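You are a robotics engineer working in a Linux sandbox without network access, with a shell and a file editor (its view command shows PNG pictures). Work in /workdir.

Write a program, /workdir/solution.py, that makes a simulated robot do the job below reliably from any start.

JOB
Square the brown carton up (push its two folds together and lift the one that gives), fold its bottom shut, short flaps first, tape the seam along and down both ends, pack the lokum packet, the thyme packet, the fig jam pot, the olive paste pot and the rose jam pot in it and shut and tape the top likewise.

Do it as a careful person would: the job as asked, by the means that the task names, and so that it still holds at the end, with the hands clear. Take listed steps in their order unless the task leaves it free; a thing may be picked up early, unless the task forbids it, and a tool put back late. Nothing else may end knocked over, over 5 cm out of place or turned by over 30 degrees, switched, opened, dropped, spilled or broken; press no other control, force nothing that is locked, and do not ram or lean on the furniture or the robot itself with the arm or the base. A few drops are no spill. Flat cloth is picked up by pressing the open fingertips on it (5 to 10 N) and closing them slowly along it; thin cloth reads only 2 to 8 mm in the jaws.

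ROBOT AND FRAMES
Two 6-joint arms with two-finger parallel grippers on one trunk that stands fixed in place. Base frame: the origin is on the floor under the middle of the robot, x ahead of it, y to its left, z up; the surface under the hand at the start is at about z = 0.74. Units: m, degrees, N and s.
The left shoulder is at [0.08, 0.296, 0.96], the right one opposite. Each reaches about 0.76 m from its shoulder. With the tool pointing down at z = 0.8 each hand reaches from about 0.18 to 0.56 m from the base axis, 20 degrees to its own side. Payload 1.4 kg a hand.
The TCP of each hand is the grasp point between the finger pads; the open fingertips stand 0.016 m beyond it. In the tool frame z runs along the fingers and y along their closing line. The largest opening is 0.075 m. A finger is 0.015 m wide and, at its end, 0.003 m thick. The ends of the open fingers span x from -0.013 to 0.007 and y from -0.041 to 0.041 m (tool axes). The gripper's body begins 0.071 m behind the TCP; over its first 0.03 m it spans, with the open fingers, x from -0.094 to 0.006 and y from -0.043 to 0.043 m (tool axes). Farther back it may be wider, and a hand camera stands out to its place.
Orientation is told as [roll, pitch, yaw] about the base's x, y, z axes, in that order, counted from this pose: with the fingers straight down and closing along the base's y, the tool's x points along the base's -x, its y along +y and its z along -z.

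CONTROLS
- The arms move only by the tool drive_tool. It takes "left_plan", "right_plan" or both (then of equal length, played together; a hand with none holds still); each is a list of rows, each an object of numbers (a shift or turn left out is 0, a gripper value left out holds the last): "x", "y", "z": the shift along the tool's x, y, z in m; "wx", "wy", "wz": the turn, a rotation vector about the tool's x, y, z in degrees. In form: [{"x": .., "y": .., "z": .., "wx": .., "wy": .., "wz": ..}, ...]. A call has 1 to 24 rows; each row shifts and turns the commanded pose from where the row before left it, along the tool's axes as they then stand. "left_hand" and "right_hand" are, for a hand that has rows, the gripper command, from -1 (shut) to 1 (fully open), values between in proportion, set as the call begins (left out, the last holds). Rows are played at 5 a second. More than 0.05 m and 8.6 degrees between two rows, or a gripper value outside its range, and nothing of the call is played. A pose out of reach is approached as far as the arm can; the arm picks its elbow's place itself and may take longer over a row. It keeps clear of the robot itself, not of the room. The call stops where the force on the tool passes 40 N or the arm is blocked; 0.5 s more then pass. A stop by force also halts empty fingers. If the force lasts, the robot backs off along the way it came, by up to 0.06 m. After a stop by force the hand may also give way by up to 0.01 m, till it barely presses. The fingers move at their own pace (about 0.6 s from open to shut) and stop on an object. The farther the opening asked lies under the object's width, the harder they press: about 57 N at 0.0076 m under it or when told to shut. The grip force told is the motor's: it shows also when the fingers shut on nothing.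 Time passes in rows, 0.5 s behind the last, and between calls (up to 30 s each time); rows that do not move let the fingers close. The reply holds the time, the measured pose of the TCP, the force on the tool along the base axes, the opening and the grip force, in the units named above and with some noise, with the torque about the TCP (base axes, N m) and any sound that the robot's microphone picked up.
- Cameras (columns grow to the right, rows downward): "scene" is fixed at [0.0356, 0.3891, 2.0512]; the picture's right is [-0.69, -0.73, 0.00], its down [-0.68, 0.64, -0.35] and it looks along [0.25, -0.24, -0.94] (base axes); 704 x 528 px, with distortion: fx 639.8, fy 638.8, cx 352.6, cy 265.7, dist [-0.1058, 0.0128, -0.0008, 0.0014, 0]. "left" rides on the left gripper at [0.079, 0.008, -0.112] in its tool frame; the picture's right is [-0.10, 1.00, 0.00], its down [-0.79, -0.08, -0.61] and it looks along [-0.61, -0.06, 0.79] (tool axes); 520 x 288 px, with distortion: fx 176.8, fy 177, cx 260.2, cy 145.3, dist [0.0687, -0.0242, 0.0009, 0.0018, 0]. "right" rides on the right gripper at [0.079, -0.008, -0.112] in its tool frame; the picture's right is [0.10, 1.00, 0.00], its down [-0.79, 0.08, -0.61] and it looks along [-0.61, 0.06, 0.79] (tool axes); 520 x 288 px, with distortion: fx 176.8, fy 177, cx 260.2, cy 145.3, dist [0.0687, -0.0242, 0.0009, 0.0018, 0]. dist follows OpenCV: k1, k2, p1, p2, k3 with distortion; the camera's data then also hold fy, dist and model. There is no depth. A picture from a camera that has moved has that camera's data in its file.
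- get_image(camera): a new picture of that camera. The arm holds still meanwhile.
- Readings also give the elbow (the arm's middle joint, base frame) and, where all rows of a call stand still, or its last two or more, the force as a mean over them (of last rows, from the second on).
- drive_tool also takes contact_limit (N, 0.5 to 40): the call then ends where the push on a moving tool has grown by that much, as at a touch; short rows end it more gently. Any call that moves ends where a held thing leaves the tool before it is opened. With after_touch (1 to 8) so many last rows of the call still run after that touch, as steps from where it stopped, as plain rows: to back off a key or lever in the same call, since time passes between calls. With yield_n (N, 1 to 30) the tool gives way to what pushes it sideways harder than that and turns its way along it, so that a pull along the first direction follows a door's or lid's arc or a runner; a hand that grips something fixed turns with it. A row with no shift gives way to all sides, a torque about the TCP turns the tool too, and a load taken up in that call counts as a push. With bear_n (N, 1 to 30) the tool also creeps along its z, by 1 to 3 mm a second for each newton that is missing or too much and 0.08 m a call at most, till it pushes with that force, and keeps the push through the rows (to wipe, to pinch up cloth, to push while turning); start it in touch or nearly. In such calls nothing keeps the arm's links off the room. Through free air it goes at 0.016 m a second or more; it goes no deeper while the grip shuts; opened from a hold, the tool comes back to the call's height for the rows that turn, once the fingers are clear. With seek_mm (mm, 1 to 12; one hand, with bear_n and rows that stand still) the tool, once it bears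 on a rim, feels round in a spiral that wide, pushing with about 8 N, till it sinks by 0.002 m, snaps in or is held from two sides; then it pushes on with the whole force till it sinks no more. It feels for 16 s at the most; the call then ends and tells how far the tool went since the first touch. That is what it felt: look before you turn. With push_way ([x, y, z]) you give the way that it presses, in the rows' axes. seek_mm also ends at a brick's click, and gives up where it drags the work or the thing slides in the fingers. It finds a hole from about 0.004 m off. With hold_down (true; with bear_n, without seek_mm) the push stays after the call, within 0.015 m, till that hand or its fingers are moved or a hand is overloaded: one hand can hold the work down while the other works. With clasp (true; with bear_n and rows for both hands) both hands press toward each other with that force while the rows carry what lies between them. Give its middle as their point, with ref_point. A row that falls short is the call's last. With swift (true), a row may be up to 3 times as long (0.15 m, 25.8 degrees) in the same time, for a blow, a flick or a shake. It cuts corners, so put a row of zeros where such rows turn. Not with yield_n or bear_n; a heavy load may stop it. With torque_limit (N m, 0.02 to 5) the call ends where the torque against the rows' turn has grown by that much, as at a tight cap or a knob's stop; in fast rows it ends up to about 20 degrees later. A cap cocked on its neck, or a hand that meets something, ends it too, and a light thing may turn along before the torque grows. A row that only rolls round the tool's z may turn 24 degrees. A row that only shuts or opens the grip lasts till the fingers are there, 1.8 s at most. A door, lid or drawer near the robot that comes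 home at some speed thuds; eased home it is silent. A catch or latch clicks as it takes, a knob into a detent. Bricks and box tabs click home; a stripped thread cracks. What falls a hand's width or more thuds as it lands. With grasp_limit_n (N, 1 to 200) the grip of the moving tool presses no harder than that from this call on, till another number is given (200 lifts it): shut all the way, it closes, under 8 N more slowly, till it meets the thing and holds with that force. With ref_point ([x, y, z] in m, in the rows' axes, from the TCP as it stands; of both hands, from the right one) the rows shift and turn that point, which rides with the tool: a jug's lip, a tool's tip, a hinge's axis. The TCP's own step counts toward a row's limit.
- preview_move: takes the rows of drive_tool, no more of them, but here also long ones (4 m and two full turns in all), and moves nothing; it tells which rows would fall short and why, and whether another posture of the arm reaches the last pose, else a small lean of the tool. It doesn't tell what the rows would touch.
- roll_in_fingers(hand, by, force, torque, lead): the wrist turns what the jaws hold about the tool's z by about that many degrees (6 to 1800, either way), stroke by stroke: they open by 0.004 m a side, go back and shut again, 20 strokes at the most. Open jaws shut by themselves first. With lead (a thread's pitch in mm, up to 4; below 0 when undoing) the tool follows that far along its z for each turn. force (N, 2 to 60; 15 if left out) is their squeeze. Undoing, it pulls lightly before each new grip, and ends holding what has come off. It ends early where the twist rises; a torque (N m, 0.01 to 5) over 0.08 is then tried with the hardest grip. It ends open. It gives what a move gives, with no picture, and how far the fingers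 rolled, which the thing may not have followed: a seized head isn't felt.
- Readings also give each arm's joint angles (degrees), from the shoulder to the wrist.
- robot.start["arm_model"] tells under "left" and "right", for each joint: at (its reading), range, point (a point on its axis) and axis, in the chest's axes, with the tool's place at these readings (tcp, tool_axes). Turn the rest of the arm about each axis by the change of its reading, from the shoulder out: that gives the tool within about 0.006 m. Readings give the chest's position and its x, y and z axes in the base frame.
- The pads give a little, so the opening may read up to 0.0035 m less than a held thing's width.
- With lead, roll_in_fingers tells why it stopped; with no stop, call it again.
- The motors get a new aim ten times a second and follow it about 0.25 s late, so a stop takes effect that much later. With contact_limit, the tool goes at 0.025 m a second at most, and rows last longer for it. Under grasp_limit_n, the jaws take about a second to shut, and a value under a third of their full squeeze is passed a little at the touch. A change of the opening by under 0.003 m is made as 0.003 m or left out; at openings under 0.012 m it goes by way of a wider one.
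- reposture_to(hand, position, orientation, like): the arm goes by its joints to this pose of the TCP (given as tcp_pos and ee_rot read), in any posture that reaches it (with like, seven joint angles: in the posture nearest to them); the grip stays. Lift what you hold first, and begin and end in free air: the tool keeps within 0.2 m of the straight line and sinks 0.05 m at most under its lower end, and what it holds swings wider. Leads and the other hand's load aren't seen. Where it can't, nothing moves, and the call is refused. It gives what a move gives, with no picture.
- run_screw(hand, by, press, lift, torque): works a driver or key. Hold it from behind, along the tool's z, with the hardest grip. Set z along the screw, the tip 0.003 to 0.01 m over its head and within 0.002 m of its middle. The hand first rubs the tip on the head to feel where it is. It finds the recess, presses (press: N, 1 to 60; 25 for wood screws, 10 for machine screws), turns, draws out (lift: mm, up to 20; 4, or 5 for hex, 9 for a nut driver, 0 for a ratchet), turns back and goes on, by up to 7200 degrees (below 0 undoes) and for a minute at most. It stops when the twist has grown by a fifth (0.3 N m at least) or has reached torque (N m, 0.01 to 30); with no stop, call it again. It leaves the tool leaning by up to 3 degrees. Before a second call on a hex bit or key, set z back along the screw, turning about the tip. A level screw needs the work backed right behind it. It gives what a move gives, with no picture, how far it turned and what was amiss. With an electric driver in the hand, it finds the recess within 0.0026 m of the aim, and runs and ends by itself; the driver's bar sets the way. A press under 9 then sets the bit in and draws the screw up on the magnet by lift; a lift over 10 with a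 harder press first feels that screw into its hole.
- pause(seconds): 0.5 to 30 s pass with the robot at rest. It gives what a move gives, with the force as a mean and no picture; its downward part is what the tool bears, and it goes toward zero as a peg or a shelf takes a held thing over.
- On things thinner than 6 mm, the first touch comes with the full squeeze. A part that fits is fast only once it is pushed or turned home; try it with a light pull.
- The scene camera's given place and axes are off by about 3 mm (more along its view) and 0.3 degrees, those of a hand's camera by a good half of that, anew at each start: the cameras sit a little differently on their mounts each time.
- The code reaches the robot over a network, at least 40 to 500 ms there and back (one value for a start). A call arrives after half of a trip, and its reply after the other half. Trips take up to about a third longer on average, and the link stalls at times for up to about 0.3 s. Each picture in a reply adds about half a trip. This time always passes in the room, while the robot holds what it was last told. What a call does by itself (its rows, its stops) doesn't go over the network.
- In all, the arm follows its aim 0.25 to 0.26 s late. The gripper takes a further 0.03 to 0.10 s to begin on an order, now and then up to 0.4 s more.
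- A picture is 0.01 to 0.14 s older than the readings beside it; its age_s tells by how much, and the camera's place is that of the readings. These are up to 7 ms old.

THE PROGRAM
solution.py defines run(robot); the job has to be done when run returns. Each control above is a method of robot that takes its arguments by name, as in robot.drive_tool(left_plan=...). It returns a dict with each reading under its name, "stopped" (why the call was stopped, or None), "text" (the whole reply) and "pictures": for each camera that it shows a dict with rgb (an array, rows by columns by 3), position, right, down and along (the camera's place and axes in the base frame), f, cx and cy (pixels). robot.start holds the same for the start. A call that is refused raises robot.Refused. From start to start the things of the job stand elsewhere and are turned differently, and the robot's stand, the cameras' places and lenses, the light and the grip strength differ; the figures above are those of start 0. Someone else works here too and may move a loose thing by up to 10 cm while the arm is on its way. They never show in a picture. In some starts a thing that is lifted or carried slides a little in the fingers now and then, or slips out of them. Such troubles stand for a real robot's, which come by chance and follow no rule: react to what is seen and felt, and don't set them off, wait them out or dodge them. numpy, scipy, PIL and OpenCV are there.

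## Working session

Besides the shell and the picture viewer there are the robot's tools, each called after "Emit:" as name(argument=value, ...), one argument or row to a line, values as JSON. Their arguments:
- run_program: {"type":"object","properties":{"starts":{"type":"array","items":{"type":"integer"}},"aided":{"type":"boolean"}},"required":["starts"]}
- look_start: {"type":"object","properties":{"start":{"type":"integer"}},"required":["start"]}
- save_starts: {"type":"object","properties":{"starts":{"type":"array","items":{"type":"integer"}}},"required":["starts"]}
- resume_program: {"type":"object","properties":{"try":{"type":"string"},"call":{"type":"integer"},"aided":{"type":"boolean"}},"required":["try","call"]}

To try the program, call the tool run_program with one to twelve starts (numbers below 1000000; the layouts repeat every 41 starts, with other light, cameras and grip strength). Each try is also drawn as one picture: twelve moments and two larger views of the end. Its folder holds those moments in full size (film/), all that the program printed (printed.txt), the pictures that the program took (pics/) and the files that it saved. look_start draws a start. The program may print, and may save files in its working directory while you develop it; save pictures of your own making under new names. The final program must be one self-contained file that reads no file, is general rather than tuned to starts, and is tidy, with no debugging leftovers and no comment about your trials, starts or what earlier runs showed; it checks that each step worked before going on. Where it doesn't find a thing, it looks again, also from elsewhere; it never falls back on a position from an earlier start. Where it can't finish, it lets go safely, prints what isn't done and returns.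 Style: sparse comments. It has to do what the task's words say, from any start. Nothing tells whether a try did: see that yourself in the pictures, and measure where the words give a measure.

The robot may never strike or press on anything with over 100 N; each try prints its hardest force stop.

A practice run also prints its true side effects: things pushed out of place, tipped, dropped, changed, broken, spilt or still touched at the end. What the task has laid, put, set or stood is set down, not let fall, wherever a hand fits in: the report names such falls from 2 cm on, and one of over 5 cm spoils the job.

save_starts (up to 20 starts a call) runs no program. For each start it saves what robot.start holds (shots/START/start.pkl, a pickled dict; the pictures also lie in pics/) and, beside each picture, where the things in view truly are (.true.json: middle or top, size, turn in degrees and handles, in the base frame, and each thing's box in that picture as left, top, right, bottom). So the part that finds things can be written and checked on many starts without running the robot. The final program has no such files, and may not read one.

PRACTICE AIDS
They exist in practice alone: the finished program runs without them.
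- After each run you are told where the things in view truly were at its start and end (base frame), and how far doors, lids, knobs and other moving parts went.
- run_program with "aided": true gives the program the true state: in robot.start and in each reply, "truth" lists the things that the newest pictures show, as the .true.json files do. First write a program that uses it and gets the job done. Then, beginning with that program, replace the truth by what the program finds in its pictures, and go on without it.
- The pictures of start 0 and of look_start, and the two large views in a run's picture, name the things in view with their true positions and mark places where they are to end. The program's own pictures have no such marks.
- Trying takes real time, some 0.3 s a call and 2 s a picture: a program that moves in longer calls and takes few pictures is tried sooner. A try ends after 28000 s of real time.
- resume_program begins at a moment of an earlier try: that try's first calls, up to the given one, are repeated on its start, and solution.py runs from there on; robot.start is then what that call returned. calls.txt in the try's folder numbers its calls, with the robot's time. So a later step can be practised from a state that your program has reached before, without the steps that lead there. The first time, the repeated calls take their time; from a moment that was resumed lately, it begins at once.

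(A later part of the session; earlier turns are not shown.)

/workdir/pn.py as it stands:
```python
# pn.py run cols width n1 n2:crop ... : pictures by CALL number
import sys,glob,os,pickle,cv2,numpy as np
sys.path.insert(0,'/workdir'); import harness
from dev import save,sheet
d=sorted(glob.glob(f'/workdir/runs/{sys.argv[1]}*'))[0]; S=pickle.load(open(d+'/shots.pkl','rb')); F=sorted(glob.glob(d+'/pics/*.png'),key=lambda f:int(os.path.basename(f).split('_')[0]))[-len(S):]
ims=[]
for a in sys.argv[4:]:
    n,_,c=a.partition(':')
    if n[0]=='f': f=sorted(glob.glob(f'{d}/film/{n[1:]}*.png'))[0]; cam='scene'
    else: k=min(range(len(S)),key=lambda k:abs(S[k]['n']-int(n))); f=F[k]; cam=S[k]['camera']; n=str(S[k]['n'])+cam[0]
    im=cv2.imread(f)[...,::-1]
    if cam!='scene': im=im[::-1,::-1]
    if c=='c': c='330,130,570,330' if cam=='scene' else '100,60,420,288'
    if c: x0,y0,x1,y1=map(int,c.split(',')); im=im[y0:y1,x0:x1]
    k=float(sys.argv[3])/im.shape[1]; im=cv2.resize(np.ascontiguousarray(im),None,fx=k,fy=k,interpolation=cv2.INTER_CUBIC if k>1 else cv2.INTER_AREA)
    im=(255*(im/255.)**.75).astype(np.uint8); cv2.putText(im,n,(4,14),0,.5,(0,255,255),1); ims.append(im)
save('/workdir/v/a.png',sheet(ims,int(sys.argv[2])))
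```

Emit:
run_program(
  starts=[43,96,46,47,52,56,58,62],
  aided=true,
)

```text
start 43: the program ran to its end; ended at 2191 s after 1104 calls; force stops 0; side effects: none; picture: runs/087_start43/film.png
truly, at the start (base frame, m): brown carton middle [0.449, -0.208, 0.742], turned -71.0 degrees; lokum packet middle [0.652, 0.232, 0.759], turned -142.0 degrees; brown carton inside top [0.407, -0.222, 0.813], turned -71.0 degrees; thyme packet middle [0.557, 0.159, 0.761], turned -142.0 degrees; fig jam pot middle [0.724, 0.188, 0.765], turned -142.0 degrees; olive paste pot middle [0.66, 0.14, 0.765], turned -142.0 degrees; rose jam pot middle [0.597, 0.091, 0.765], turned -142.0 degrees; brown carton left bottom flap middle [0.361, -0.206, 0.748], turned to 0.0 degrees (shut 90.0, open 0.0); brown carton left wall middle [0.439, -0.18, 0.748], turned to 2.0 degrees (shut 90.0, open 0.0); brown carton front bottom flap middle [0.367, -0.236, 0.742], turned to 0.0 degrees (shut 90.0, open 0.0); brown carton left top flap middle [0.517, -0.153, 0.748], turned to 0.0 degrees (shut 90.0, open 0.0); brown carton front top flap middle [0.531, -0.18, 0.742], turned to 0.0 degrees (shut 90.0, open 0.0); brown carton back bottom flap middle [0.413, -0.368, 0.751], turned to 0.0 degrees (shut 90.0, open 0.0); brown carton back wall middle [0.494, -0.341, 0.751], turned to 178.0 degrees (shut 90.0, open 0.0); brown carton back top flap middle [0.576, -0.313, 0.751], turned to 0.0 degrees (shut 90.0, open 0.0); carton leaflet middle [0.771, -0.236, 0.873], turned -93.0 degrees
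truly, at the end (base frame, m): brown carton middle [0.366, -0.13, 0.792], turned 134.0 degrees; red tape gun middle [0.56, -0.607, 0.769], turned 10.0 degrees
truly, parts that move: brown carton left bottom flap turns from 90 (shut) to 0 (open) degrees: 0 at the start, 0 to 147 on the way, 89.7 at the end; brown carton left wall turns from 90 (shut) to 0 (open) degrees: 2 at the start, 2 to 115.3 on the way, 87.2 at the end; brown carton front bottom flap turns from 90 (shut) to 0 (open) degrees: 0 at the start, -2.9 to 90.3 on the way, 90 at the end; brown carton left top flap turns from 90 (shut) to 0 (open) degrees: 0 at the start, -68.5 to 123.7 on the way, 90 at the end; brown carton front top flap turns from 90 (shut) to 0 (open) degrees: 0 at the start, -4.3 to 90.3 on the way, 90.3 at the end; brown carton back bottom flap turns from 90 (shut) to 0 (open) degrees: 0 at the start, -2.7 to 90.4 on the way, 90 at the end; brown carton back wall turns from 90 (shut) to 0 (open) degrees: 178 at the start, 64.7 to 178 on the way, 92.8 at the end; brown carton back top flap turns from 90 (shut) to 0 (open) degrees: 0 at the start, -1.5 to 90.6 on the way, 90.3 at the end

start 96: the program ran to its end; ended at 1864 s after 1073 calls; force stops 0; side effects: none; picture: runs/087_start96/film.png
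truly, at the start (base frame, m): brown carton middle [0.526, -0.293, 0.742], turned -82.0 degrees; lokum packet middle [0.568, -0.061, 0.759], turned 88.0 degrees; brown carton inside top [0.482, -0.299, 0.813], turned -82.0 degrees; thyme packet middle [0.571, 0.059, 0.761], turned 88.0 degrees; fig jam pot middle [0.489, -0.089, 0.765], turned 88.0 degrees; olive paste pot middle [0.491, -0.009, 0.765], turned 88.0 degrees; rose jam pot middle [0.494, 0.071, 0.765], turned 88.0 degrees; brown carton left bottom flap middle [0.44, -0.274, 0.748], turned to 0.0 degrees (shut 90.0, open 0.0); brown carton front bottom flap middle [0.44, -0.305, 0.742], turned to 0.0 degrees (shut 90.0, open 0.0); brown carton back bottom flap middle [0.46, -0.443, 0.751], turned to 0.0 degrees (shut 90.0, open 0.0); brown carton left wall middle [0.522, -0.263, 0.748], turned to 2.0 degrees (shut 90.0, open 0.0); brown carton back wall middle [0.545, -0.431, 0.751], turned to 178.0 degrees (shut 90.0, open 0.0); brown carton left top flap middle [0.604, -0.252, 0.748], turned to 0.0 degrees (shut 90.0, open 0.0); brown carton front top flap middle [0.612, -0.281, 0.742], turned to 0.0 degrees (shut 90.0, open 0.0); brown carton back top flap middle [0.631, -0.419, 0.751], turned to 0.0 degrees (shut 90.0, open 0.0)
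truly, at the end (base frame, m): brown carton middle [0.371, -0.268, 0.792], turned 139.0 degrees; lokum packet middle [0.444, 0.068, 0.763], turned 90.0 degrees; brown carton front top flap middle [0.394, -0.241, 0.843], turned to 90.1 degrees (shut 90.0, open 0.0); brown carton left top flap middle [0.464, -0.257, 0.839], turned to 90.0 degrees (shut 90.0, open 0.0); brown carton left wall middle [0.492, -0.279, 0.792], turned to 87.2 degrees (shut 90.0, open 0.0); brown carton right top flap middle [0.367, -0.167, 0.839], turned to 90.0 degrees (shut 90.0, open 0.0)
truly, parts that move: brown carton left bottom flap turns from 90 (shut) to 0 (open) degrees: 0 at the start, 0 to 144.8 on the way, 89.7 at the end; brown carton front bottom flap turns from 90 (shut) to 0 (open) degrees: 0 at the start, -3 to 90.3 on the way, 90 at the end; brown carton back bottom flap turns from 90 (shut) to 0 (open) degrees: 0 at the start, -2.8 to 90.6 on the way, 90 at the end; brown carton left wall turns from 90 (shut) to 0 (open) degrees: 2 at the start, 2 to 114.8 on the way, 87.2 at the end; brown carton back wall turns from 90 (shut) to 0 (open) degrees: 178 at the start, 65.2 to 178 on the way, 92.8 at the end; brown carton left top flap turns from 90 (shut) to 0 (open) degrees: 0 at the start, -66.8 to 124.1 on the way, 90 at the end; brown carton front top flap turns from 90 (shut) to 0 (open) degrees: 0 at the start, -3.2 to 90.2 on the way, 90.1 at the end; brown carton back top flap turns from 90 (shut) to 0 (open) degrees: 0 at the start, -3.5 to 90.6 on the way, 90.3 at the end

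start 46: the program ran to its end; ended at 1505 s after 875 calls; force stops 0; side effects: none; picture: runs/087_start46/film.png
truly, at the start (base frame, m): brown carton middle [0.501, -0.029, 0.742], turned -109.0 degrees; lokum packet middle [0.571, 0.251, 0.759], turned 45.0 degrees; brown carton inside top [0.458, -0.014, 0.813], turned -109.0 degrees; thyme packet middle [0.656, 0.335, 0.761], turned 45.0 degrees; fig jam pot middle [0.494, 0.285, 0.765], turned 45.0 degrees; olive paste pot middle [0.551, 0.341, 0.765], turned 45.0 degrees; rose jam pot middle [0.608, 0.398, 0.765], turned 45.0 degrees; brown carton back bottom flap middle [0.373, -0.133, 0.751], turned to 0.0 degrees (shut 90.0, open 0.0); brown carton right bottom flap middle [0.367, -0.163, 0.744], turned to -0.0 degrees (shut 90.0, open 0.0); brown carton front bottom flap middle [0.419, -0.001, 0.742], turned to 0.0 degrees (shut 90.0, open 0.0); brown carton left bottom flap middle [0.433, 0.026, 0.748], turned to 0.0 degrees (shut 90.0, open 0.0); brown carton back wall middle [0.455, -0.161, 0.751], turned to 178.0 degrees (shut 90.0, open 0.0); brown carton left wall middle [0.51, -0.001, 0.748], turned to 2.0 degrees (shut 90.0, open 0.0); brown carton back top flap middle [0.536, -0.19, 0.751], turned to 0.0 degrees (shut 90.0, open 0.0); brown carton front top flap middle [0.582, -0.057, 0.742], turned to 0.0 degrees (shut 90.0, open 0.0); brown carton left top flap middle [0.588, -0.028, 0.748], turned to 0.0 degrees (shut 90.0, open 0.0)
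truly, at the end (base frame, m): brown carton middle [0.372, -0.127, 0.792], turned 135.0 degrees; red tape gun middle [0.556, -0.444, 0.769], turned 2.0 degrees
truly, parts that move: brown carton back bottom flap turns from 90 (shut) to 0 (open) degrees: 0 at the start, -3.2 to 90.6 on the way, 90 at the end; brown carton right bottom flap turns from 90 (shut) to 0 (open) degrees: -0 at the start, -0 to 137 on the way, 89.7 at the end; brown carton front bottom flap turns from 90 (shut) to 0 (open) degrees: 0 at the start, -2.6 to 90.3 on the way, 90 at the end; brown carton left bottom flap turns from 90 (shut) to 0 (open) degrees: 0 at the start, -0.1 to 144.2 on the way, 89.7 at the end; brown carton back wall turns from 90 (shut) to 0 (open) degrees: 178 at the start, 65.7 to 178 on the way, 92.8 at the end; brown carton left wall turns from 90 (shut) to 0 (open) degrees: 2 at the start, 2 to 114.3 on the way, 87.2 at the end; brown carton back top flap turns from 90 (shut) to 0 (open) degrees: 0 at the start, -2.1 to 90.7 on the way, 90.3 at the end; brown carton front top flap turns from 90 (shut) to 0 (open) degrees: 0 at the start, -2.8 to 90.4 on the way, 90.3 at the end

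start 47: the program ran to its end; ended at 1561 s after 1039 calls; force stops 0; side effects: none; picture: runs/087_start47/film.png
truly, at the start (base frame, m): lokum packet middle [0.533, 0.316, 0.759], turned -124.0 degrees; brown carton inside top [0.345, -0.166, 0.813], turned -87.0 degrees; thyme packet middle [0.467, 0.216, 0.761], turned -124.0 degrees; fig jam pot middle [0.615, 0.297, 0.765], turned -124.0 degrees; olive paste pot middle [0.571, 0.231, 0.765], turned -124.0 degrees; rose jam pot middle [0.526, 0.164, 0.765], turned -124.0 degrees; brown carton left bottom flap middle [0.306, -0.138, 0.748], turned to 0.0 degrees (shut 90.0, open 0.0); brown carton left wall middle [0.388, -0.134, 0.748], turned to 2.0 degrees (shut 90.0, open 0.0); brown carton front bottom flap middle [0.303, -0.168, 0.742], turned to 0.0 degrees (shut 90.0, open 0.0); brown carton left top flap middle [0.47, -0.129, 0.748], turned to 0.0 degrees (shut 90.0, open 0.0); brown carton front top flap middle [0.476, -0.159, 0.742], turned to 0.0 degrees (shut 90.0, open 0.0); brown carton back bottom flap middle [0.311, -0.308, 0.751], turned to 0.0 degrees (shut 90.0, open 0.0); brown carton back wall middle [0.397, -0.303, 0.751], turned to 178.0 degrees (shut 90.0, open 0.0); brown carton right bottom flap middle [0.316, -0.338, 0.744], turned to -0.0 degrees (shut 90.0, open 0.0); brown carton right wall middle [0.399, -0.334, 0.744], turned to 2.0 degrees (shut 90.0, open 0.0); brown carton back top flap middle [0.483, -0.299, 0.751], turned to 0.0 degrees (shut 90.0, open 0.0)
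truly, at the end (base frame, m): brown carton middle [0.367, -0.133, 0.792], turned 135.0 degrees
truly, parts that move: brown carton left bottom flap turns from 90 (shut) to 0 (open) degrees: 0 at the start, 0 to 147.2 on the way, 89.7 at the end; brown carton left wall turns from 90 (shut) to 0 (open) degrees: 2 at the start, 2 to 115.9 on the way, 87.2 at the end; brown carton front bottom flap turns from 90 (shut) to 0 (open) degrees: 0 at the start, -3.9 to 90.3 on the way, 90 at the end; brown carton left top flap turns from 90 (shut) to 0 (open) degrees: 0 at the start, -71 to 122.5 on the way, 90 at the end; brown carton front top flap turns from 90 (shut) to 0 (open) degrees: 0 at the start, -3.5 to 90.3 on the way, 90.2 at the end; brown carton back bottom flap turns from 90 (shut) to 0 (open) degrees: 0 at the start, -3.3 to 90.4 on the way, 90 at the end; brown carton back wall turns from 90 (shut) to 0 (open) degrees: 178 at the start, 64.1 to 178 on the way, 92.8 at the end; brown carton right bottom flap turns from 90 (shut) to 0 (open) degrees: -0 at the start, -0.9 to 137 on the way, 89.7 at the end

start 52: the program ran to its end; ended at 1616 s after 966 calls; force stops 0; side effects: none; picture: runs/087_start52/film.png
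truly, at the start (base frame, m): brown carton middle [0.376, -0.063, 0.742], turned -103.0 degrees; lokum packet middle [0.319, 0.28, 0.759], turned -46.0 degrees; brown carton inside top [0.333, -0.053, 0.813], turned -103.0 degrees; thyme packet middle [0.403, 0.195, 0.761], turned -46.0 degrees; fig jam pot middle [0.354, 0.356, 0.765], turned -46.0 degrees; olive paste pot middle [0.41, 0.299, 0.765], turned -46.0 degrees; rose jam pot middle [0.466, 0.242, 0.765], turned -46.0 degrees; brown carton left bottom flap middle [0.303, -0.015, 0.748], turned to 0.0 degrees (shut 90.0, open 0.0); brown carton front bottom flap middle [0.292, -0.044, 0.742], turned to 0.0 degrees (shut 90.0, open 0.0); brown carton left wall middle [0.383, -0.034, 0.748], turned to 2.0 degrees (shut 90.0, open 0.0); brown carton back bottom flap middle [0.261, -0.18, 0.751], turned to 0.0 degrees (shut 90.0, open 0.0); cream gift tray middle [0.393, 0.262, 0.746], turned -46.0 degrees; brown carton back wall middle [0.346, -0.199, 0.751], turned to 178.0 degrees (shut 90.0, open 0.0); brown carton left top flap middle [0.464, -0.052, 0.748], turned to 0.0 degrees (shut 90.0, open 0.0); brown carton front top flap middle [0.461, -0.082, 0.742], turned to 0.0 degrees (shut 90.0, open 0.0); brown carton back top flap middle [0.43, -0.219, 0.751], turned to 0.0 degrees (shut 90.0, open 0.0)
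truly, at the end (base frame, m): brown carton middle [0.362, -0.132, 0.792], turned 135.0 degrees; red tape gun middle [0.456, -0.43, 0.769], turned 6.0 degrees; cream gift tray middle [0.398, 0.265, 0.746], turned -45.0 degrees
truly, parts that move: brown carton left bottom flap turns from 90 (shut) to 0 (open) degrees: 0 at the start, 0 to 142.2 on the way, 89.7 at the end; brown carton front bottom flap turns from 90 (shut) to 0 (open) degrees: 0 at the start, -2.9 to 90.3 on the way, 90 at the end; brown carton left wall turns from 90 (shut) to 0 (open) degrees: 2 at the start, 2 to 115 on the way, 87.2 at the end; brown carton back bottom flap turns from 90 (shut) to 0 (open) degrees: 0 at the start, -3.4 to 90.6 on the way, 90 at the end; brown carton back wall turns from 90 (shut) to 0 (open) degrees: 178 at the start, 65 to 178 on the way, 92.8 at the end; brown carton left top flap turns from 90 (shut) to 0 (open) degrees: 0 at the start, -67.9 to 127.4 on the way, 90 at the end; brown carton front top flap turns from 90 (shut) to 0 (open) degrees: 0 at the start, -3.4 to 90.3 on the way, 90.3 at the end; brown carton back top flap turns from 90 (shut) to 0 (open) degrees: 0 at the start, -4.2 to 90.6 on the way, 90.3 at the end

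start 56: the program ran to its end; ended at 1769 s after 970 calls; force stops 0; side effects: none; picture: runs/087_start56/film.png
truly, at the start (base frame, m): brown carton middle [0.505, -0.197, 0.742], turned -102.0 degrees; lokum packet middle [0.584, 0.092, 0.759], turned 62.0 degrees; brown carton inside top [0.462, -0.188, 0.813], turned -102.0 degrees; thyme packet middle [0.641, 0.197, 0.761], turned 62.0 degrees; fig jam pot middle [0.501, 0.102, 0.765], turned 62.0 degrees; olive paste pot middle [0.539, 0.173, 0.765], turned 62.0 degrees; rose jam pot middle [0.577, 0.243, 0.765], turned 62.0 degrees; brown carton left bottom flap middle [0.431, -0.15, 0.748], turned to 0.0 degrees (shut 90.0, open 0.0); brown carton front bottom flap middle [0.421, -0.179, 0.742], turned to 0.0 degrees (shut 90.0, open 0.0); brown carton back bottom flap middle [0.391, -0.315, 0.751], turned to 0.0 degrees (shut 90.0, open 0.0); brown carton left wall middle [0.512, -0.168, 0.748], turned to 2.0 degrees (shut 90.0, open 0.0); brown carton back wall middle [0.475, -0.334, 0.751], turned to 178.0 degrees (shut 90.0, open 0.0); brown carton left top flap middle [0.592, -0.186, 0.748], turned to 0.0 degrees (shut 90.0, open 0.0); brown carton front top flap middle [0.59, -0.216, 0.742], turned to 0.0 degrees (shut 90.0, open 0.0)
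truly, at the end (base frame, m): brown carton middle [0.364, -0.129, 0.792], turned 137.0 degrees; red tape gun middle [0.566, -0.597, 0.769], turned 17.0 degrees
truly, parts that move: brown carton left bottom flap turns from 90 (shut) to 0 (open) degrees: 0 at the start, 0 to 146.3 on the way, 89.7 at the end; brown carton front bottom flap turns from 90 (shut) to 0 (open) degrees: 0 at the start, -2.9 to 90.3 on the way, 90 at the end; brown carton back bottom flap turns from 90 (shut) to 0 (open) degrees: 0 at the start, -2.8 to 90.6 on the way, 90 at the end; brown carton left wall turns from 90 (shut) to 0 (open) degrees: 2 at the start, 2 to 114.8 on the way, 87.3 at the end; brown carton back wall turns from 90 (shut) to 0 (open) degrees: 178 at the start, 65.2 to 178 on the way, 92.7 at the end; brown carton left top flap turns from 90 (shut) to 0 (open) degrees: 0 at the start, -65.9 to 125.7 on the way, 90 at the end; brown carton front top flap turns from 90 (shut) to 0 (open) degrees: 0 at the start, -2.9 to 90.3 on the way, 90.3 at the end; brown carton right bottom flap turns from 90 (shut) to 0 (open) degrees: -0 at the start, -0.3 to 136.2 on the way, 89.7 at the end

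start 58: the program ran to its end; ended at 1629 s after 1028 calls; force stops 0; side effects: none; picture: runs/087_start58/film.png
truly, at the start (base frame, m): lokum packet middle [0.553, 0.251, 0.759], turned 1.0 degrees; brown carton inside top [0.523, -0.124, 0.813], turned 141.0 degrees; thyme packet middle [0.673, 0.253, 0.761], turned 1.0 degrees; fig jam pot middle [0.522, 0.328, 0.765], turned 1.0 degrees; olive paste pot middle [0.602, 0.33, 0.765], turned 1.0 degrees; rose jam pot middle [0.682, 0.331, 0.765], turned 1.0 degrees; brown carton back top flap middle [0.332, -0.137, 0.751], turned to 0.0 degrees (shut 90.0, open 0.0); brown carton back wall middle [0.386, -0.07, 0.751], turned to 178.0 degrees (shut 90.0, open 0.0); brown carton right bottom flap middle [0.415, 0.013, 0.744], turned to -0.0 degrees (shut 90.0, open 0.0); brown carton back bottom flap middle [0.44, -0.003, 0.751], turned to 0.0 degrees (shut 90.0, open 0.0); brown carton front top flap middle [0.441, -0.225, 0.742], turned to 0.0 degrees (shut 90.0, open 0.0); brown carton left top flap middle [0.466, -0.241, 0.748], turned to 0.0 degrees (shut 90.0, open 0.0); brown carton left wall middle [0.518, -0.177, 0.748], turned to 2.0 degrees (shut 90.0, open 0.0); brown carton front bottom flap middle [0.549, -0.091, 0.742], turned to 0.0 degrees (shut 90.0, open 0.0); brown carton left bottom flap middle [0.57, -0.113, 0.748], turned to 0.0 degrees (shut 90.0, open 0.0)
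truly, at the end (base frame, m): brown carton middle [0.367, -0.135, 0.792], turned 135.0 degrees; red tape gun middle [0.509, -0.501, 0.769], turned 1.0 degrees
truly, parts that move: brown carton back top flap turns from 90 (shut) to 0 (open) degrees: 0 at the start, -2.1 to 90.6 on the way, 90.3 at the end; brown carton back wall turns from 90 (shut) to 0 (open) degrees: 178 at the start, 64 to 178 on the way, 92.8 at the end; brown carton right bottom flap turns from 90 (shut) to 0 (open) degrees: -0 at the start, -0.5 to 137.8 on the way, 89.7 at the end; brown carton back bottom flap turns from 90 (shut) to 0 (open) degrees: 0 at the start, -2.9 to 90.5 on the way, 90 at the end; brown carton front top flap turns from 90 (shut) to 0 (open) degrees: 0 at the start, -3.6 to 90.3 on the way, 90.3 at the end; brown carton left top flap turns from 90 (shut) to 0 (open) degrees: 0 at the start, -71.3 to 126 on the way, 90 at the end; brown carton left wall turns from 90 (shut) to 0 (open) degrees: 2 at the start, 2 to 116 on the way, 87.2 at the end; brown carton front bottom flap turns from 90 (shut) to 0 (open) degrees: 0 at the start, -3.3 to 90.3 on the way, 90 at the end

start 62: the program ran to its end; ended at 854 s after 539 calls; force stops 0; side effects: w gifts was pushed out of place; picture: runs/087_start62/film.png
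truly, at the start (base frame, m): brown carton middle [0.404, -0.254, 0.742], turned -98.0 degrees; lokum packet middle [0.614, 0.168, 0.759], turned 163.0 degrees; brown carton inside top [0.36, -0.247, 0.813], turned -98.0 degrees; thyme packet middle [0.499, 0.203, 0.761], turned 163.0 degrees; fig jam pot middle [0.62, 0.085, 0.765], turned 163.0 degrees; olive paste pot middle [0.544, 0.108, 0.765], turned 163.0 degrees; rose jam pot middle [0.467, 0.131, 0.765], turned 163.0 degrees; brown carton left bottom flap middle [0.327, -0.212, 0.748], turned to 0.0 degrees (shut 90.0, open 0.0); brown carton front bottom flap middle [0.318, -0.241, 0.742], turned to 0.0 degrees (shut 90.0, open 0.0); brown carton left wall middle [0.408, -0.224, 0.748], turned to 2.0 degrees (shut 90.0, open 0.0); brown carton back bottom flap middle [0.298, -0.38, 0.751], turned to 0.0 degrees (shut 90.0, open 0.0); brown carton left top flap middle [0.49, -0.236, 0.748], turned to 0.0 degrees (shut 90.0, open 0.0); brown carton back wall middle [0.383, -0.392, 0.751], turned to 178.0 degrees (shut 90.0, open 0.0); brown carton front top flap middle [0.489, -0.266, 0.742], turned to 0.0 degrees (shut 90.0, open 0.0); brown carton back top flap middle [0.469, -0.405, 0.751], turned to 0.0 degrees (shut 90.0, open 0.0); carton leaflet middle [0.645, -0.268, 0.873], turned -93.0 degrees
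truly, at the end (base frame, m): brown carton middle [0.388, -0.157, 0.861], turned -34.0 degrees; lokum packet middle [0.577, 0.26, 0.759], turned 161.0 degrees; brown carton inside top [0.429, -0.098, 0.906], turned -34.0 degrees; thyme packet middle [0.464, 0.299, 0.761], turned 161.0 degrees; fig jam pot middle [0.58, 0.176, 0.765], turned 161.0 degrees; brown carton left bottom flap middle [0.376, -0.064, 0.908], turned to 90.1 degrees (shut 90.0, open 0.0); brown carton front bottom flap middle [0.408, -0.128, 0.912], turned to 90.3 degrees (shut 90.0, open 0.0); brown carton back bottom flap middle [0.454, -0.072, 0.912], turned to 90.3 degrees (shut 90.0, open 0.0); brown carton right bottom flap middle [0.487, -0.136, 0.908], turned to 90.0 degrees (shut 90.0, open 0.0); brown carton left wall middle [0.347, -0.042, 0.861], turned to 87.2 degrees (shut 90.0, open 0.0); brown carton back wall middle [0.474, -0.042, 0.861], turned to 92.8 degrees (shut 90.0, open 0.0); brown carton right wall middle [0.515, -0.157, 0.861], turned to 87.2 degrees (shut 90.0, open 0.0); brown carton left top flap middle [0.347, -0.042, 0.779], turned to -0.3 degrees (shut 90.0, open 0.0); brown carton front top flap middle [0.389, -0.157, 0.775], turned to 1.2 degrees (shut 90.0, open 0.0); red tape gun middle [0.452, -0.601, 0.769], turned 15.0 degrees; carton leaflet middle [0.647, -0.268, 0.873], turned -93.0 degrees
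truly, parts that move: brown carton left bottom flap turns from 90 (shut) to 0 (open) degrees: 0 at the start, -0.5 to 146.3 on the way, 90.1 at the end; brown carton front bottom flap turns from 90 (shut) to 0 (open) degrees: 0 at the start, -3.9 to 90.3 on the way, 90.3 at the end; brown carton left wall turns from 90 (shut) to 0 (open) degrees: 2 at the start, 2 to 116.3 on the way, 87.2 at the end; brown carton back bottom flap turns from 90 (shut) to 0 (open) degrees: 0 at the start, -3.1 to 90.6 on the way, 90.3 at the end; brown carton left top flap turns from 90 (shut) to 0 (open) degrees: 0 at the start, -0.4 to 0 on the way, -0.3 at the end; brown carton back wall turns from 90 (shut) to 0 (open) degrees: 178 at the start, 63.7 to 178 on the way, 92.8 at the end; brown carton front top flap turns from 90 (shut) to 0 (open) degrees: 0 at the start, -1.2 to 1.8 on the way, 1.2 at the end; brown carton back top flap turns from 90 (shut) to 0 (open) degrees: 0 at the start, -2.7 to 1.6 on the way, 1.6 at the end
EXC Trouble(Trouble('the front flap is not to be taken'))
```

```bash
cd /workdir; sed -n '/== 4/,$p' runs/087_start62/log.txt | grep -v -E '  w |^    |^$|heard: rip$' | cut -c1-200 | head -90
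```

```text
#332 == 4 t=550 cpu=33 real=988 rss=501
#335 loc tape  (452 -601 16.0) err (0 8 -0.4)  
#349 see hold_flaps o(420 -88 53.5) 87 45,90,53,89 err [3, 3] [-1.  1.]  
#352 see hold_flaps o(421 -88 53.6) 87 89,90,90,90 err [4, 4] [-2.  1.]  
#355 note seat -0.6 -0.0 -7.5
#359 note gun wall 7.0 -115.6 roller [0, -116, 111] off [-5, 7, -2] o(421 -88 53.5) 87 89,90,90,90
#360 roll [-116, 123] [-1, -116, 119] [0, 3] [5. 0.] 0
#361 roll [-116, 142] [-1, -116, 137] [0, 6] [5. 0.] 1
#362 roll [-116, 154] [-1, -116, 153] [0, 6] [5. 0.] 0
#363 roll [-116, 159] [-1, -115, 158] [0, 6] [5. 0.] 1
#366 roll [-92, 187] [0, -81, 188] [-7, -1] [1. 0.] 0
#367 roll [-87, 183] [0, -79, 188] [-12, -1] [ 2.  -5.5] 1
#368 roll [-73, 184] [1, -68, 187] [-15, -1] [ 2. -7.] 0
#369 roll [-55, 186] [3, -58, 187] [-13, -1] [ 2.  -7.5] 1
#371 note gun top roller [3, -58, 187] off [-5, 8, -3] o(421 -86 53.4) 87 90,90,90,90
#374 roll [-20, 187] [1, -26, 187] [-10, -1] [ 1.5 -8. ] 1
#375 roll [20, 187] [1, 19, 186] [-9, -1] [ 1.5 -8. ] 1
#376 roll [55, 186] [3, 53, 186] [-8, -1] [ 1.5 -7.5] 1
#377 roll [80, 186] [2, 78, 186] [-7, -1] [ 1.5 -6.5] 1
#381 note gun end roller [2, 78, 185] off [-6, 4, -6] o(421 -87 53.7) 87 90,90,90,90
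#382 roll [86, 185] [0, 85, 185] [-6, -1] [ 1.5 -4.8] 0
#383 roll [94, 185] [0, 92, 185] [-5, -1] [ 1.5 -4.8] 1
#384 roll [102, 185] [3, 113, 175] [-12, -1] [ 1.5 -4.8] 0
#385 roll [110, 185] [0, 118, 163] [-16, -1] [ 1.5 -4.8] 0
#386 roll [122, 161] [-1, 120, 143] [-14, 10] [ 1.1 -2.2] 0
#387 roll [117, 155] [-3, 114, 151] [-14, 13] [-2.5 -1.5] 1
#388 roll [117, 153] [-1, 113, 155] [-14, 12] [-5.5 -0.6] 0
#389 roll [113, 143] [-4, 105, 144] [-14, 12] [-6.  -2.5] 1
#390 roll [113, 131] [-2, 105, 133] [-14, 11] [-6.  -2.5] 1
#391 roll [113, 119] [1, 105, 121] [-14, 10] [-6.  -2.5] 0
#393 note gun down roller [1, 105, 121] off [-7, 6, -7] o(426 -93 54.7) 87 90,90,90,90
#394 roll [105, 119] [7, 104, 124] [-14, 7] [-4.  0.] 0
#395   TXT heard: snap
#395 roll [105, 119] [8, 108, 128] [-13, 2] [-4.  0.] 0
#413 over o(434 -97 55.1) 87 58,90,59,90 true o(431 -100 55.7) 87 90,90,90,90
#416 RETRY the tape does not lie right tape:487 o(431 -100 55.7) 87 90,90,90,90 []
#425 over o(435 -97 55.3) 87 58,88,90,92 true o(431 -100 55.7) 87 90,90,90,90
#426 recovered
#431 see take_flap o(431 -100 55.8) 87 90,90,90,90 err [3, 3] [-1.  0.] BAD o(434 -96 54.5) 88 50,88,90,92 
#431 opt take_flap [0, -30, -1]
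#440 see take_flap o(431 -100 55.8) 87 90,90,90,90 err [3, 3] [-1.  1.] BAD o(434 -97 54.7) 88 45,88,90,92 
#440 opt take_flap [0, -30, -1]
#449 see take_flap o(431 -100 55.8) 87 90,90,90,90 err [3, 3] [-1.  0.] BAD o(434 -97 54.7) 87 41,88,90,92 
#449 opt take_flap [0, -30, -1]
#457 RETRY the front flap is not to be taken tape:474/shift:186/take_flap:155 o(431 -100 55.8) 87 90,90,90,90 []
#466 over o(435 -97 55.3) 87 58,88,90,92 true o(431 -100 55.8) 87 90,90,90,90
#467 recovered
#472 see take_flap o(431 -100 55.8) 87 90,90,90,90 err [4, 3] [-1. -0.] BAD o(435 -97 54.6) 87 51,88,90,92 
#472 opt take_flap [0, -30, -1]
#481 see take_flap o(431 -100 55.8) 87 90,90,90,90 err [3, 2] [-1. -1.] BAD o(434 -98 55.1) 86 45,88,90,92 
#481 opt take_flap [0, -40, -1]
#490 see take_flap o(431 -100 55.8) 87 90,90,90,90 err [4, 2] [-1. -2.] BAD o(435 -98 55.0) 86 41,88,90,92 
#490 opt take_flap [0, -40, -1]
#498 RETRY the front flap is not to be taken tape:474/shift:186/take_flap:155 o(431 -100 55.8) 87 90,90,90,90 []
#507 over o(435 -97 55.3) 87 58,88,90,92 true o(431 -100 55.8) 87 90,90,90,90
#508 recovered
#513 see take_flap o(431 -100 55.8) 87 90,90,90,90 err [3, 3] [-1.  1.] BAD o(434 -96 54.7) 88 51,88,90,92 
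#513 opt take_flap [0, -30, -1]
#522 see take_flap o(431 -100 55.8) 87 90,90,90,90 err [3, 2] [-1. -1.] BAD o(434 -98 55.3) 86 48,88,90,92 
#522 opt take_flap [0, -50, -1]
#531 see take_flap o(431 -100 55.8) 87 90,90,90,90 err [3, 2] [-1. -1.] BAD o(434 -97 54.8) 86 45,88,90,92 
#531 opt take_flap [0, -50, -1]
#539 RETRY the front flap is not to be taken tape:474/shift:186/take_flap:155 o(431 -100 55.8) 87 90,90,90,90 []
#539 EXC  do
  File "/workdir/steps.py", line 474, in tape
  File "/workdir/steps.py", line 186, in shift
  File "/workdir/steps.py", line 155, in take_flap
core.Trouble: the front flap is not to be taken
The above exception was the direct cause of the following exception:
Traceback (most recent call last):
  File "/workdir/harness.py", line 63, in guarded
  File "/workdir/devjob.py", line 156, in go
  File "/workdir/steps.py", line 793, in do
core.Trouble: the front flap is not to be taken
```

```bash
cd /workdir && for s in 96; do sed -n '/== 6/,/== 7/p' runs/087_start$s/log.txt | grep -v -E '  w |^    |^$| swp |see splay|take_flap|see shift' | cut -c1-190; done
```

```text
#498 == 6 t=874 cpu=47 real=1615 rss=509
#536 loc lokum (580 237 161.0) err (4 6 1.0)  
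#536 opt pack_good [180, 20]
#546 DROP lokum packet [458, 87, 879]
#551 RETRY dropped on purpose pack_good:712/take_good:76 s(385 -32 45.5) 93 -1,-38,1,-37 [('lokum packet', [492, 98, 763], 162.0, 90)]
#560 over s(388 -29 45.4) 93 -3,-37,2,-36 true s(385 -32 45.5) 93 -1,-38,1,-37
#561 recovered
#571 lie lokum spot [-22, 8] (90, 90) (3 6 -108.0) [0.9  0.71] true [492, 98, 763] tilt 90 yaw 162.0 
#598 lie lokum spot [30, -12] (90, 90) (3 5 72.0) [0.87 0.66] true [492, 98, 763] tilt 90 yaw 162.0 
#601 RETRY the fallen lokum packet is not to be set upright pack_good:702/retrieve:653 s(392 -219 46.1) 93 -1,-38,1,-37 []
#610 over s(393 -213 45.6) 93 -3,-43,1,-31 true s(392 -219 46.0) 93 -1,-38,1,-37
#611 recovered
#620 lie lokum spot [30, -8] (90, 90) (3 5 72.0) [0.87 0.65] true [492, 98, 763] tilt 90 yaw 162.0 
#623 RETRY the fallen lokum packet is not to be set upright pack_good:702/retrieve:653 s(392 -219 46.1) 93 -1,-38,1,-37 []
#632 over s(397 -215 46.3) 93 3,-37,1,-40 true s(392 -219 46.0) 93 -1,-38,1,-37
#633 recovered
#642 lie lokum spot [-22, 4] (90, 90) (4 4 73.8) [0.88 0.68] true [492, 98, 763] tilt 90 yaw 162.0 
#645 RETRY the fallen lokum packet is not to be set upright pack_good:702/retrieve:653 s(392 -219 46.1) 93 -1,-38,1,-37 []
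#655 over s(395 -215 46.0) 93 -3,-40,1,-35 true s(392 -219 46.0) 93 -1,-38,1,-37
#656 recovered
#665 lie lokum spot [30, -8] (90, 90) (2 5 72.2) [0.86 0.66] true [492, 98, 763] tilt 90 yaw 162.0 
#668 RETRY the fallen lokum packet is not to be set upright pack_good:702/retrieve:653 s(392 -219 46.1) 93 -1,-38,1,-37 []
#668 GAVE UP lokum packet the fallen lokum packet is not to be set upright
#677 over s(395 -216 46.1) 93 -3,-38,1,-35 true s(392 -219 46.0) 93 -1,-38,1,-37
#678 recovered
#700 loc thyme (464 269 162.0) err (5 4 -1.0)  
#700 opt pack_good [180, 0]
#710 see stow s(392 -32 44.6) 93 -2,-38,1,-37 err [3, 4] [1. 0.]  
#715 note put thyme packet [-35, 55, 30] 12 tip [-29, 36, 34]
#718 note left thyme packet [-37, 54, 24] 0 tip [1, -29, 215]
#720 see stow s(392 -32 44.6) 93 -2,-37,1,-37 err [3, 4] [0. 1.]  
#720 packed [[-29, 37], [-29, 69]]
#724 loc fig j (582 150 162.0) err (1 4 0.0)  
#724 opt pack_good [-15.43, 25.0]
#735 see stow s(392 -32 44.6) 93 -2,-37,1,-37 err [3, 4] [0. 1.]  
#741 note put fig jam pot [-3, -15, 35] 10 tip [2, -16, 42]
#744 note left fig jam pot [-4, -10, 27] 5 tip [0, -32, 227]
#746 see stow s(392 -32 44.6) 93 -2,-37,1,-37 err [2, 4] [0. 1.]  
#746 packed [[-29, 69], [2, -17]]
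#750 loc olive (487 184 140.0) err (3 9 0.0)  
#753 loc olive (487 184 140.0) err (1 8 0.0)  
#753 opt pack_good [-29.76, 30.0]
#761 see stow s(392 -32 44.6) 93 -2,-37,1,-37 err [3, 3] [0. 1.]  
#766 note put olive paste pot [28, -60, 32] 11 tip [30, -61, 43]
#769 note left olive paste pot [31, -59, 29] 0 tip [-2, -29, 230]
#771 see stow s(393 -30 44.3) 93 -1,-37,1,-37 err [3, 3] [0. 1.]  
#771 packed [[2, -17], [28, -61]]
#775 loc rose  (429 198 162.0) err (3 6 0.0)  
#775 opt pack_good [-103.61, 30.0]
#785 see stow s(393 -30 44.3) 93 -1,-37,1,-37 err [2, 3] [-0.  1.]  
#790 note put rose jam pot [-36, -61, 34] 12 tip [-28, -60, 40]
#793 note left rose jam pot [-38, -60, 29] 0 tip [3, -32, 230]
#795 see stow s(392 -31 44.5) 93 -1,-37,1,-37 err [2, 3] [-1.  2.]  
#795 packed [[28, -61], [-26, -60]]
#795 == 7 t=1380 cpu=82 real=2395 rss=509
```

```bash
cd /workdir && sed -n '/^def refine/,$p' room.py; python pn.py 087_start62 3 520 412:230,180,490,380 413 425 430 431; cat t/p1.py
```

```text
def refine(views, carton, blurs=(0.005, 0.004, 0.003, 0.002, 0.0015, 0.001)):
    spread = V(0.008, 0.008, 4, 3, *[6 if carton.stance in ('open', 'sealed') and abs(angle - 90) > 3 else 1e-3 for angle in carton.state[4:]])
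    return Carton(carton.stance, fit_edges(views, lambda x: Carton(carton.stance, x).plates(), carton.state, spread, blurs))


def silhouette(views, carton, grown=0):
    return V(*overlap(views, [('card', Boxes((pose, half + grown) for pose, half in carton.plates()).corners())]))


def likeness(views, carton, wall=None):
    """How well the carton explains the views, in pixels; with a wall, only its flap's edges count."""
    model, total = Boxes(carton.plates()), silhouette(views, carton)[0]
    for index, local, _, _, trust in filter(None, (edge_terms(view, model, 0.0015) for view in views)):
        counts = (index == 3 * WALLS.index(wall) + 1) & (local[:, 2] > -0.7) if wall else 0.5
        total += 80 * ((trust - 0.55) * counts).sum()
    return total


def fit_flaps(views, carton, walls):
    """Tries these flaps at all angles, on the carton as each view by itself shows it."""
    own = [refine([view], carton, (0.002, 0.0015, 0.001)) for view in views]
    for wall in walls:
        def worth(angle):
            return sum(likeness([view], one.but(**{wall: angle}), wall) for view, one in zip(views, own)) - 2 * abs(angle - carton.flaps[wall])

        angle = max(range(-6, 91, 4) if wall in ('front', 'back') else range(-48, 109, 4), key=worth)
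        carton, own = carton.but(**{wall: angle}), [one.but(**{wall: angle}) for one in own]
    return refine(views, carton, (0.002, 0.0015, 0.001))


def fit_place(views, carton, loose):
    def outline(x):
        return 3 * np.linalg.norm((x - carton.state[:4]) * V(1000, 1000, 2, 2)) - silhouette(views, carton.but(x[:3], x[3]))[0]

    def from_start(x):
        simplex = x + np.vstack([0 * x, np.diag((0.02, 0.02, 8, -12 * ('angle' in loose)))])
        x = minimize(outline, x, method='Nelder-Mead', options={'initial_simplex': simplex, 'maxfev': 90, 'fatol': 15, 'xatol': 2}).x
        return refine(views, carton.but(x[:3], x[3]))

    found = [refine(views, carton), from_start(carton.state[:4])]
    if np.linalg.norm((found[1].place - carton.place) / V(0.012, 0.012, 5)) > 1:
        starts = [carton.state[:4] + V(x, y, yaw, 0) for x, y, yaw in product(*[np.linspace(-0.1, 0.1, 9)] * 2, (0, -20, 20))]
        found += map(from_start, sorted(starts, key=outline)[:4])
    return max(found, key=partial(likeness, views))


def find_carton(views, guesses, loose=()):
    """The guess that the views bear out best, fitted to them, or None. The angles named as loose may be far off."""
    fits = []
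    for guess in guesses:
        walls = [wall for wall in WALLS if wall in loose and guess.stance in ('open', 'sealed')]
        for start in (guess, guess.but(**dict.fromkeys(walls, 0)))[:1 + bool(walls)]:
            found = fit_place(views, start, loose)
            found = fit_flaps(views, found, walls) if walls else found
            fits.append((likeness(views, found) - 2 * abs(found.state - guess.state)[4:].sum(), found))
    found = max(fits, key=lambda fit: fit[0])[1]
    edges = trusts(views, Boxes(found.plates()), 0.0015)
    return found if len(edges) > 60 and edges.mean() > 0.47 and silhouette(views, found)[0] > 0 else None


def tape_patches(carton, part):
    """Where the tape belongs on the top or on an end wall: frames with x across the tape and z out of the card."""
    if part == 'top':
        return [carton.frame @ Pose((0, y, carton.rim + CARD)) for y in (-0.07, 0, 0.07)]
    return [carton.hinge(part) @ Pose((-CARD, 0, -0.022), axes(-X, x=Y))]


def tape_contrast(view, patch):
    """How much a strip as wide as the tape stands out from the card beside it, or -1 if it is not seen."""
    xs = np.arange(-0.056, 0.057, 0.004)
    uv = view.project(patch @ np.array([[[x, y, 0] for x in xs] for y in np.linspace(-0.011, 0.011, 7)]))
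    tone, free = lookup(view.tone, uv).mean(0) * V(0.5, 1, 1), lookup(view.free, uv).mean(0) > 0.8
    best = -1
    if unit(view.pose.p - patch.p) @ patch.R[:, 2] > 0.25:
        for shift in np.arange(-0.016, 0.017, 0.004):
            strip, sides = abs(xs - shift) < 0.018, [abs(xs - shift - side) < 0.006 for side in (-0.034, 0.034)]
            steps = [np.linalg.norm(np.median(tone[strip], 0) - tone[side].mean(0)) for side in sides if free[side].all()]
            if steps and free[strip].all():
                best = max(best, min(steps))
    return best
import sys; sys.path.insert(0,'/workdir'); sys.path.insert(0,'/workdir/t')
from p0 import *
import room, multiprocessing as mp
def cs(c): return f"{c.stance[0]}{xyw(c.place)} {c.angle:.0f}"+('' if c.stance=='lying' else ' '+','.join(f'{a:.0f}' for a in c.flaps.values()))
def cases(runs,flt=lambda s:True):
    return [(os.path.basename(d),s) for r in runs for d in sorted(glob.glob(f'/workdir/runs/{r}*')) if os.path.exists(d+'/sees.pkl') for s in pickle.load(open(d+'/sees.pkl','rb')) if s['true'] and flt(s)]
def isbad(c,t):
    d=c.state-t.state; f=abs(d[4:])*(np.minimum(c.state[4:],t.state[4:])<V(999,78,999,78))
    return np.hypot(*d[:2])>.013 or abs(d[2])>4 or abs(d[3])>6 or (f>10).any()
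def one(a):
    (run,s),mode=a; views=load_views(run,s['ns']); t=Carton(*s['true']); p=Carton(*s['pred']); rng=np.random.default_rng(s['ns'][0])
    if p.stance!=t.stance: return None
    if s['who'].endswith('tape') or 'turn_over' in s['who'] and p.stance=='open': s=dict(s,loose=()); p=p.but(front=90,back=90,near=90,far=90)
    if mode=='move':
        a=rng.uniform(0,360); p=p.but(p.place+V(cosd(a),sind(a),0)*rng.uniform(.04,.1)+V(0,0,rng.uniform(-20,20)))
    if mode=='flap':
        p=p.but(**{w:(0 if t.flaps[w]>35 else 52 if w in('front','back') else 88) for w in s['loose'] if w in WALLS})
    t0=time.process_time(); c=room.find_carton(views,[p]+[Carton(*o) for o in s.get('or_else',[])],s['loose'])
    if c: c.misfit=[np.mean([x for v in views if (e:=edge_terms(v,Boxes(c.plates()),.0015)) for x in e[4]])]
    return run,s,c,t,time.process_time()-t0,p
def evaluate(C,mode,show=14):
    cv2.setNumThreads(1)
    with mp.Pool(2) as P: R=[r for r in P.map(one,[(c,mode) for c in C],4) if r]
    B=[r for r in R if r[2] is None or isbad(r[2],r[3])]
    print(mode,len(B),'bad of',len(R),'cpu %.2f'%np.mean([r[4] for r in R]))
    for run,s,c,t,_,p in B[:show]: print(' ',run[:3]+run[9:],s['ns'][-1],len(s['ns']),s['who'].split('/')[-1][:10],cs(t),'|',c and cs(c),c and np.round(c.misfit,2))
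    G=np.array([r[2].misfit for r in R if r[2] and not isbad(r[2],r[3])]); print('  good',np.percentile(G,[0,2,10,50],axis=0).T.round(2).tolist())
    return R
if __name__=='__main__':
    C=cases(['069','072'])
    for mode in sys.argv[1:]:
        evaluate([c for c in C if mode!='flap' or set(c[1]['loose'])&set(WALLS)][::3 if mode=='move' else 1],mode)
```

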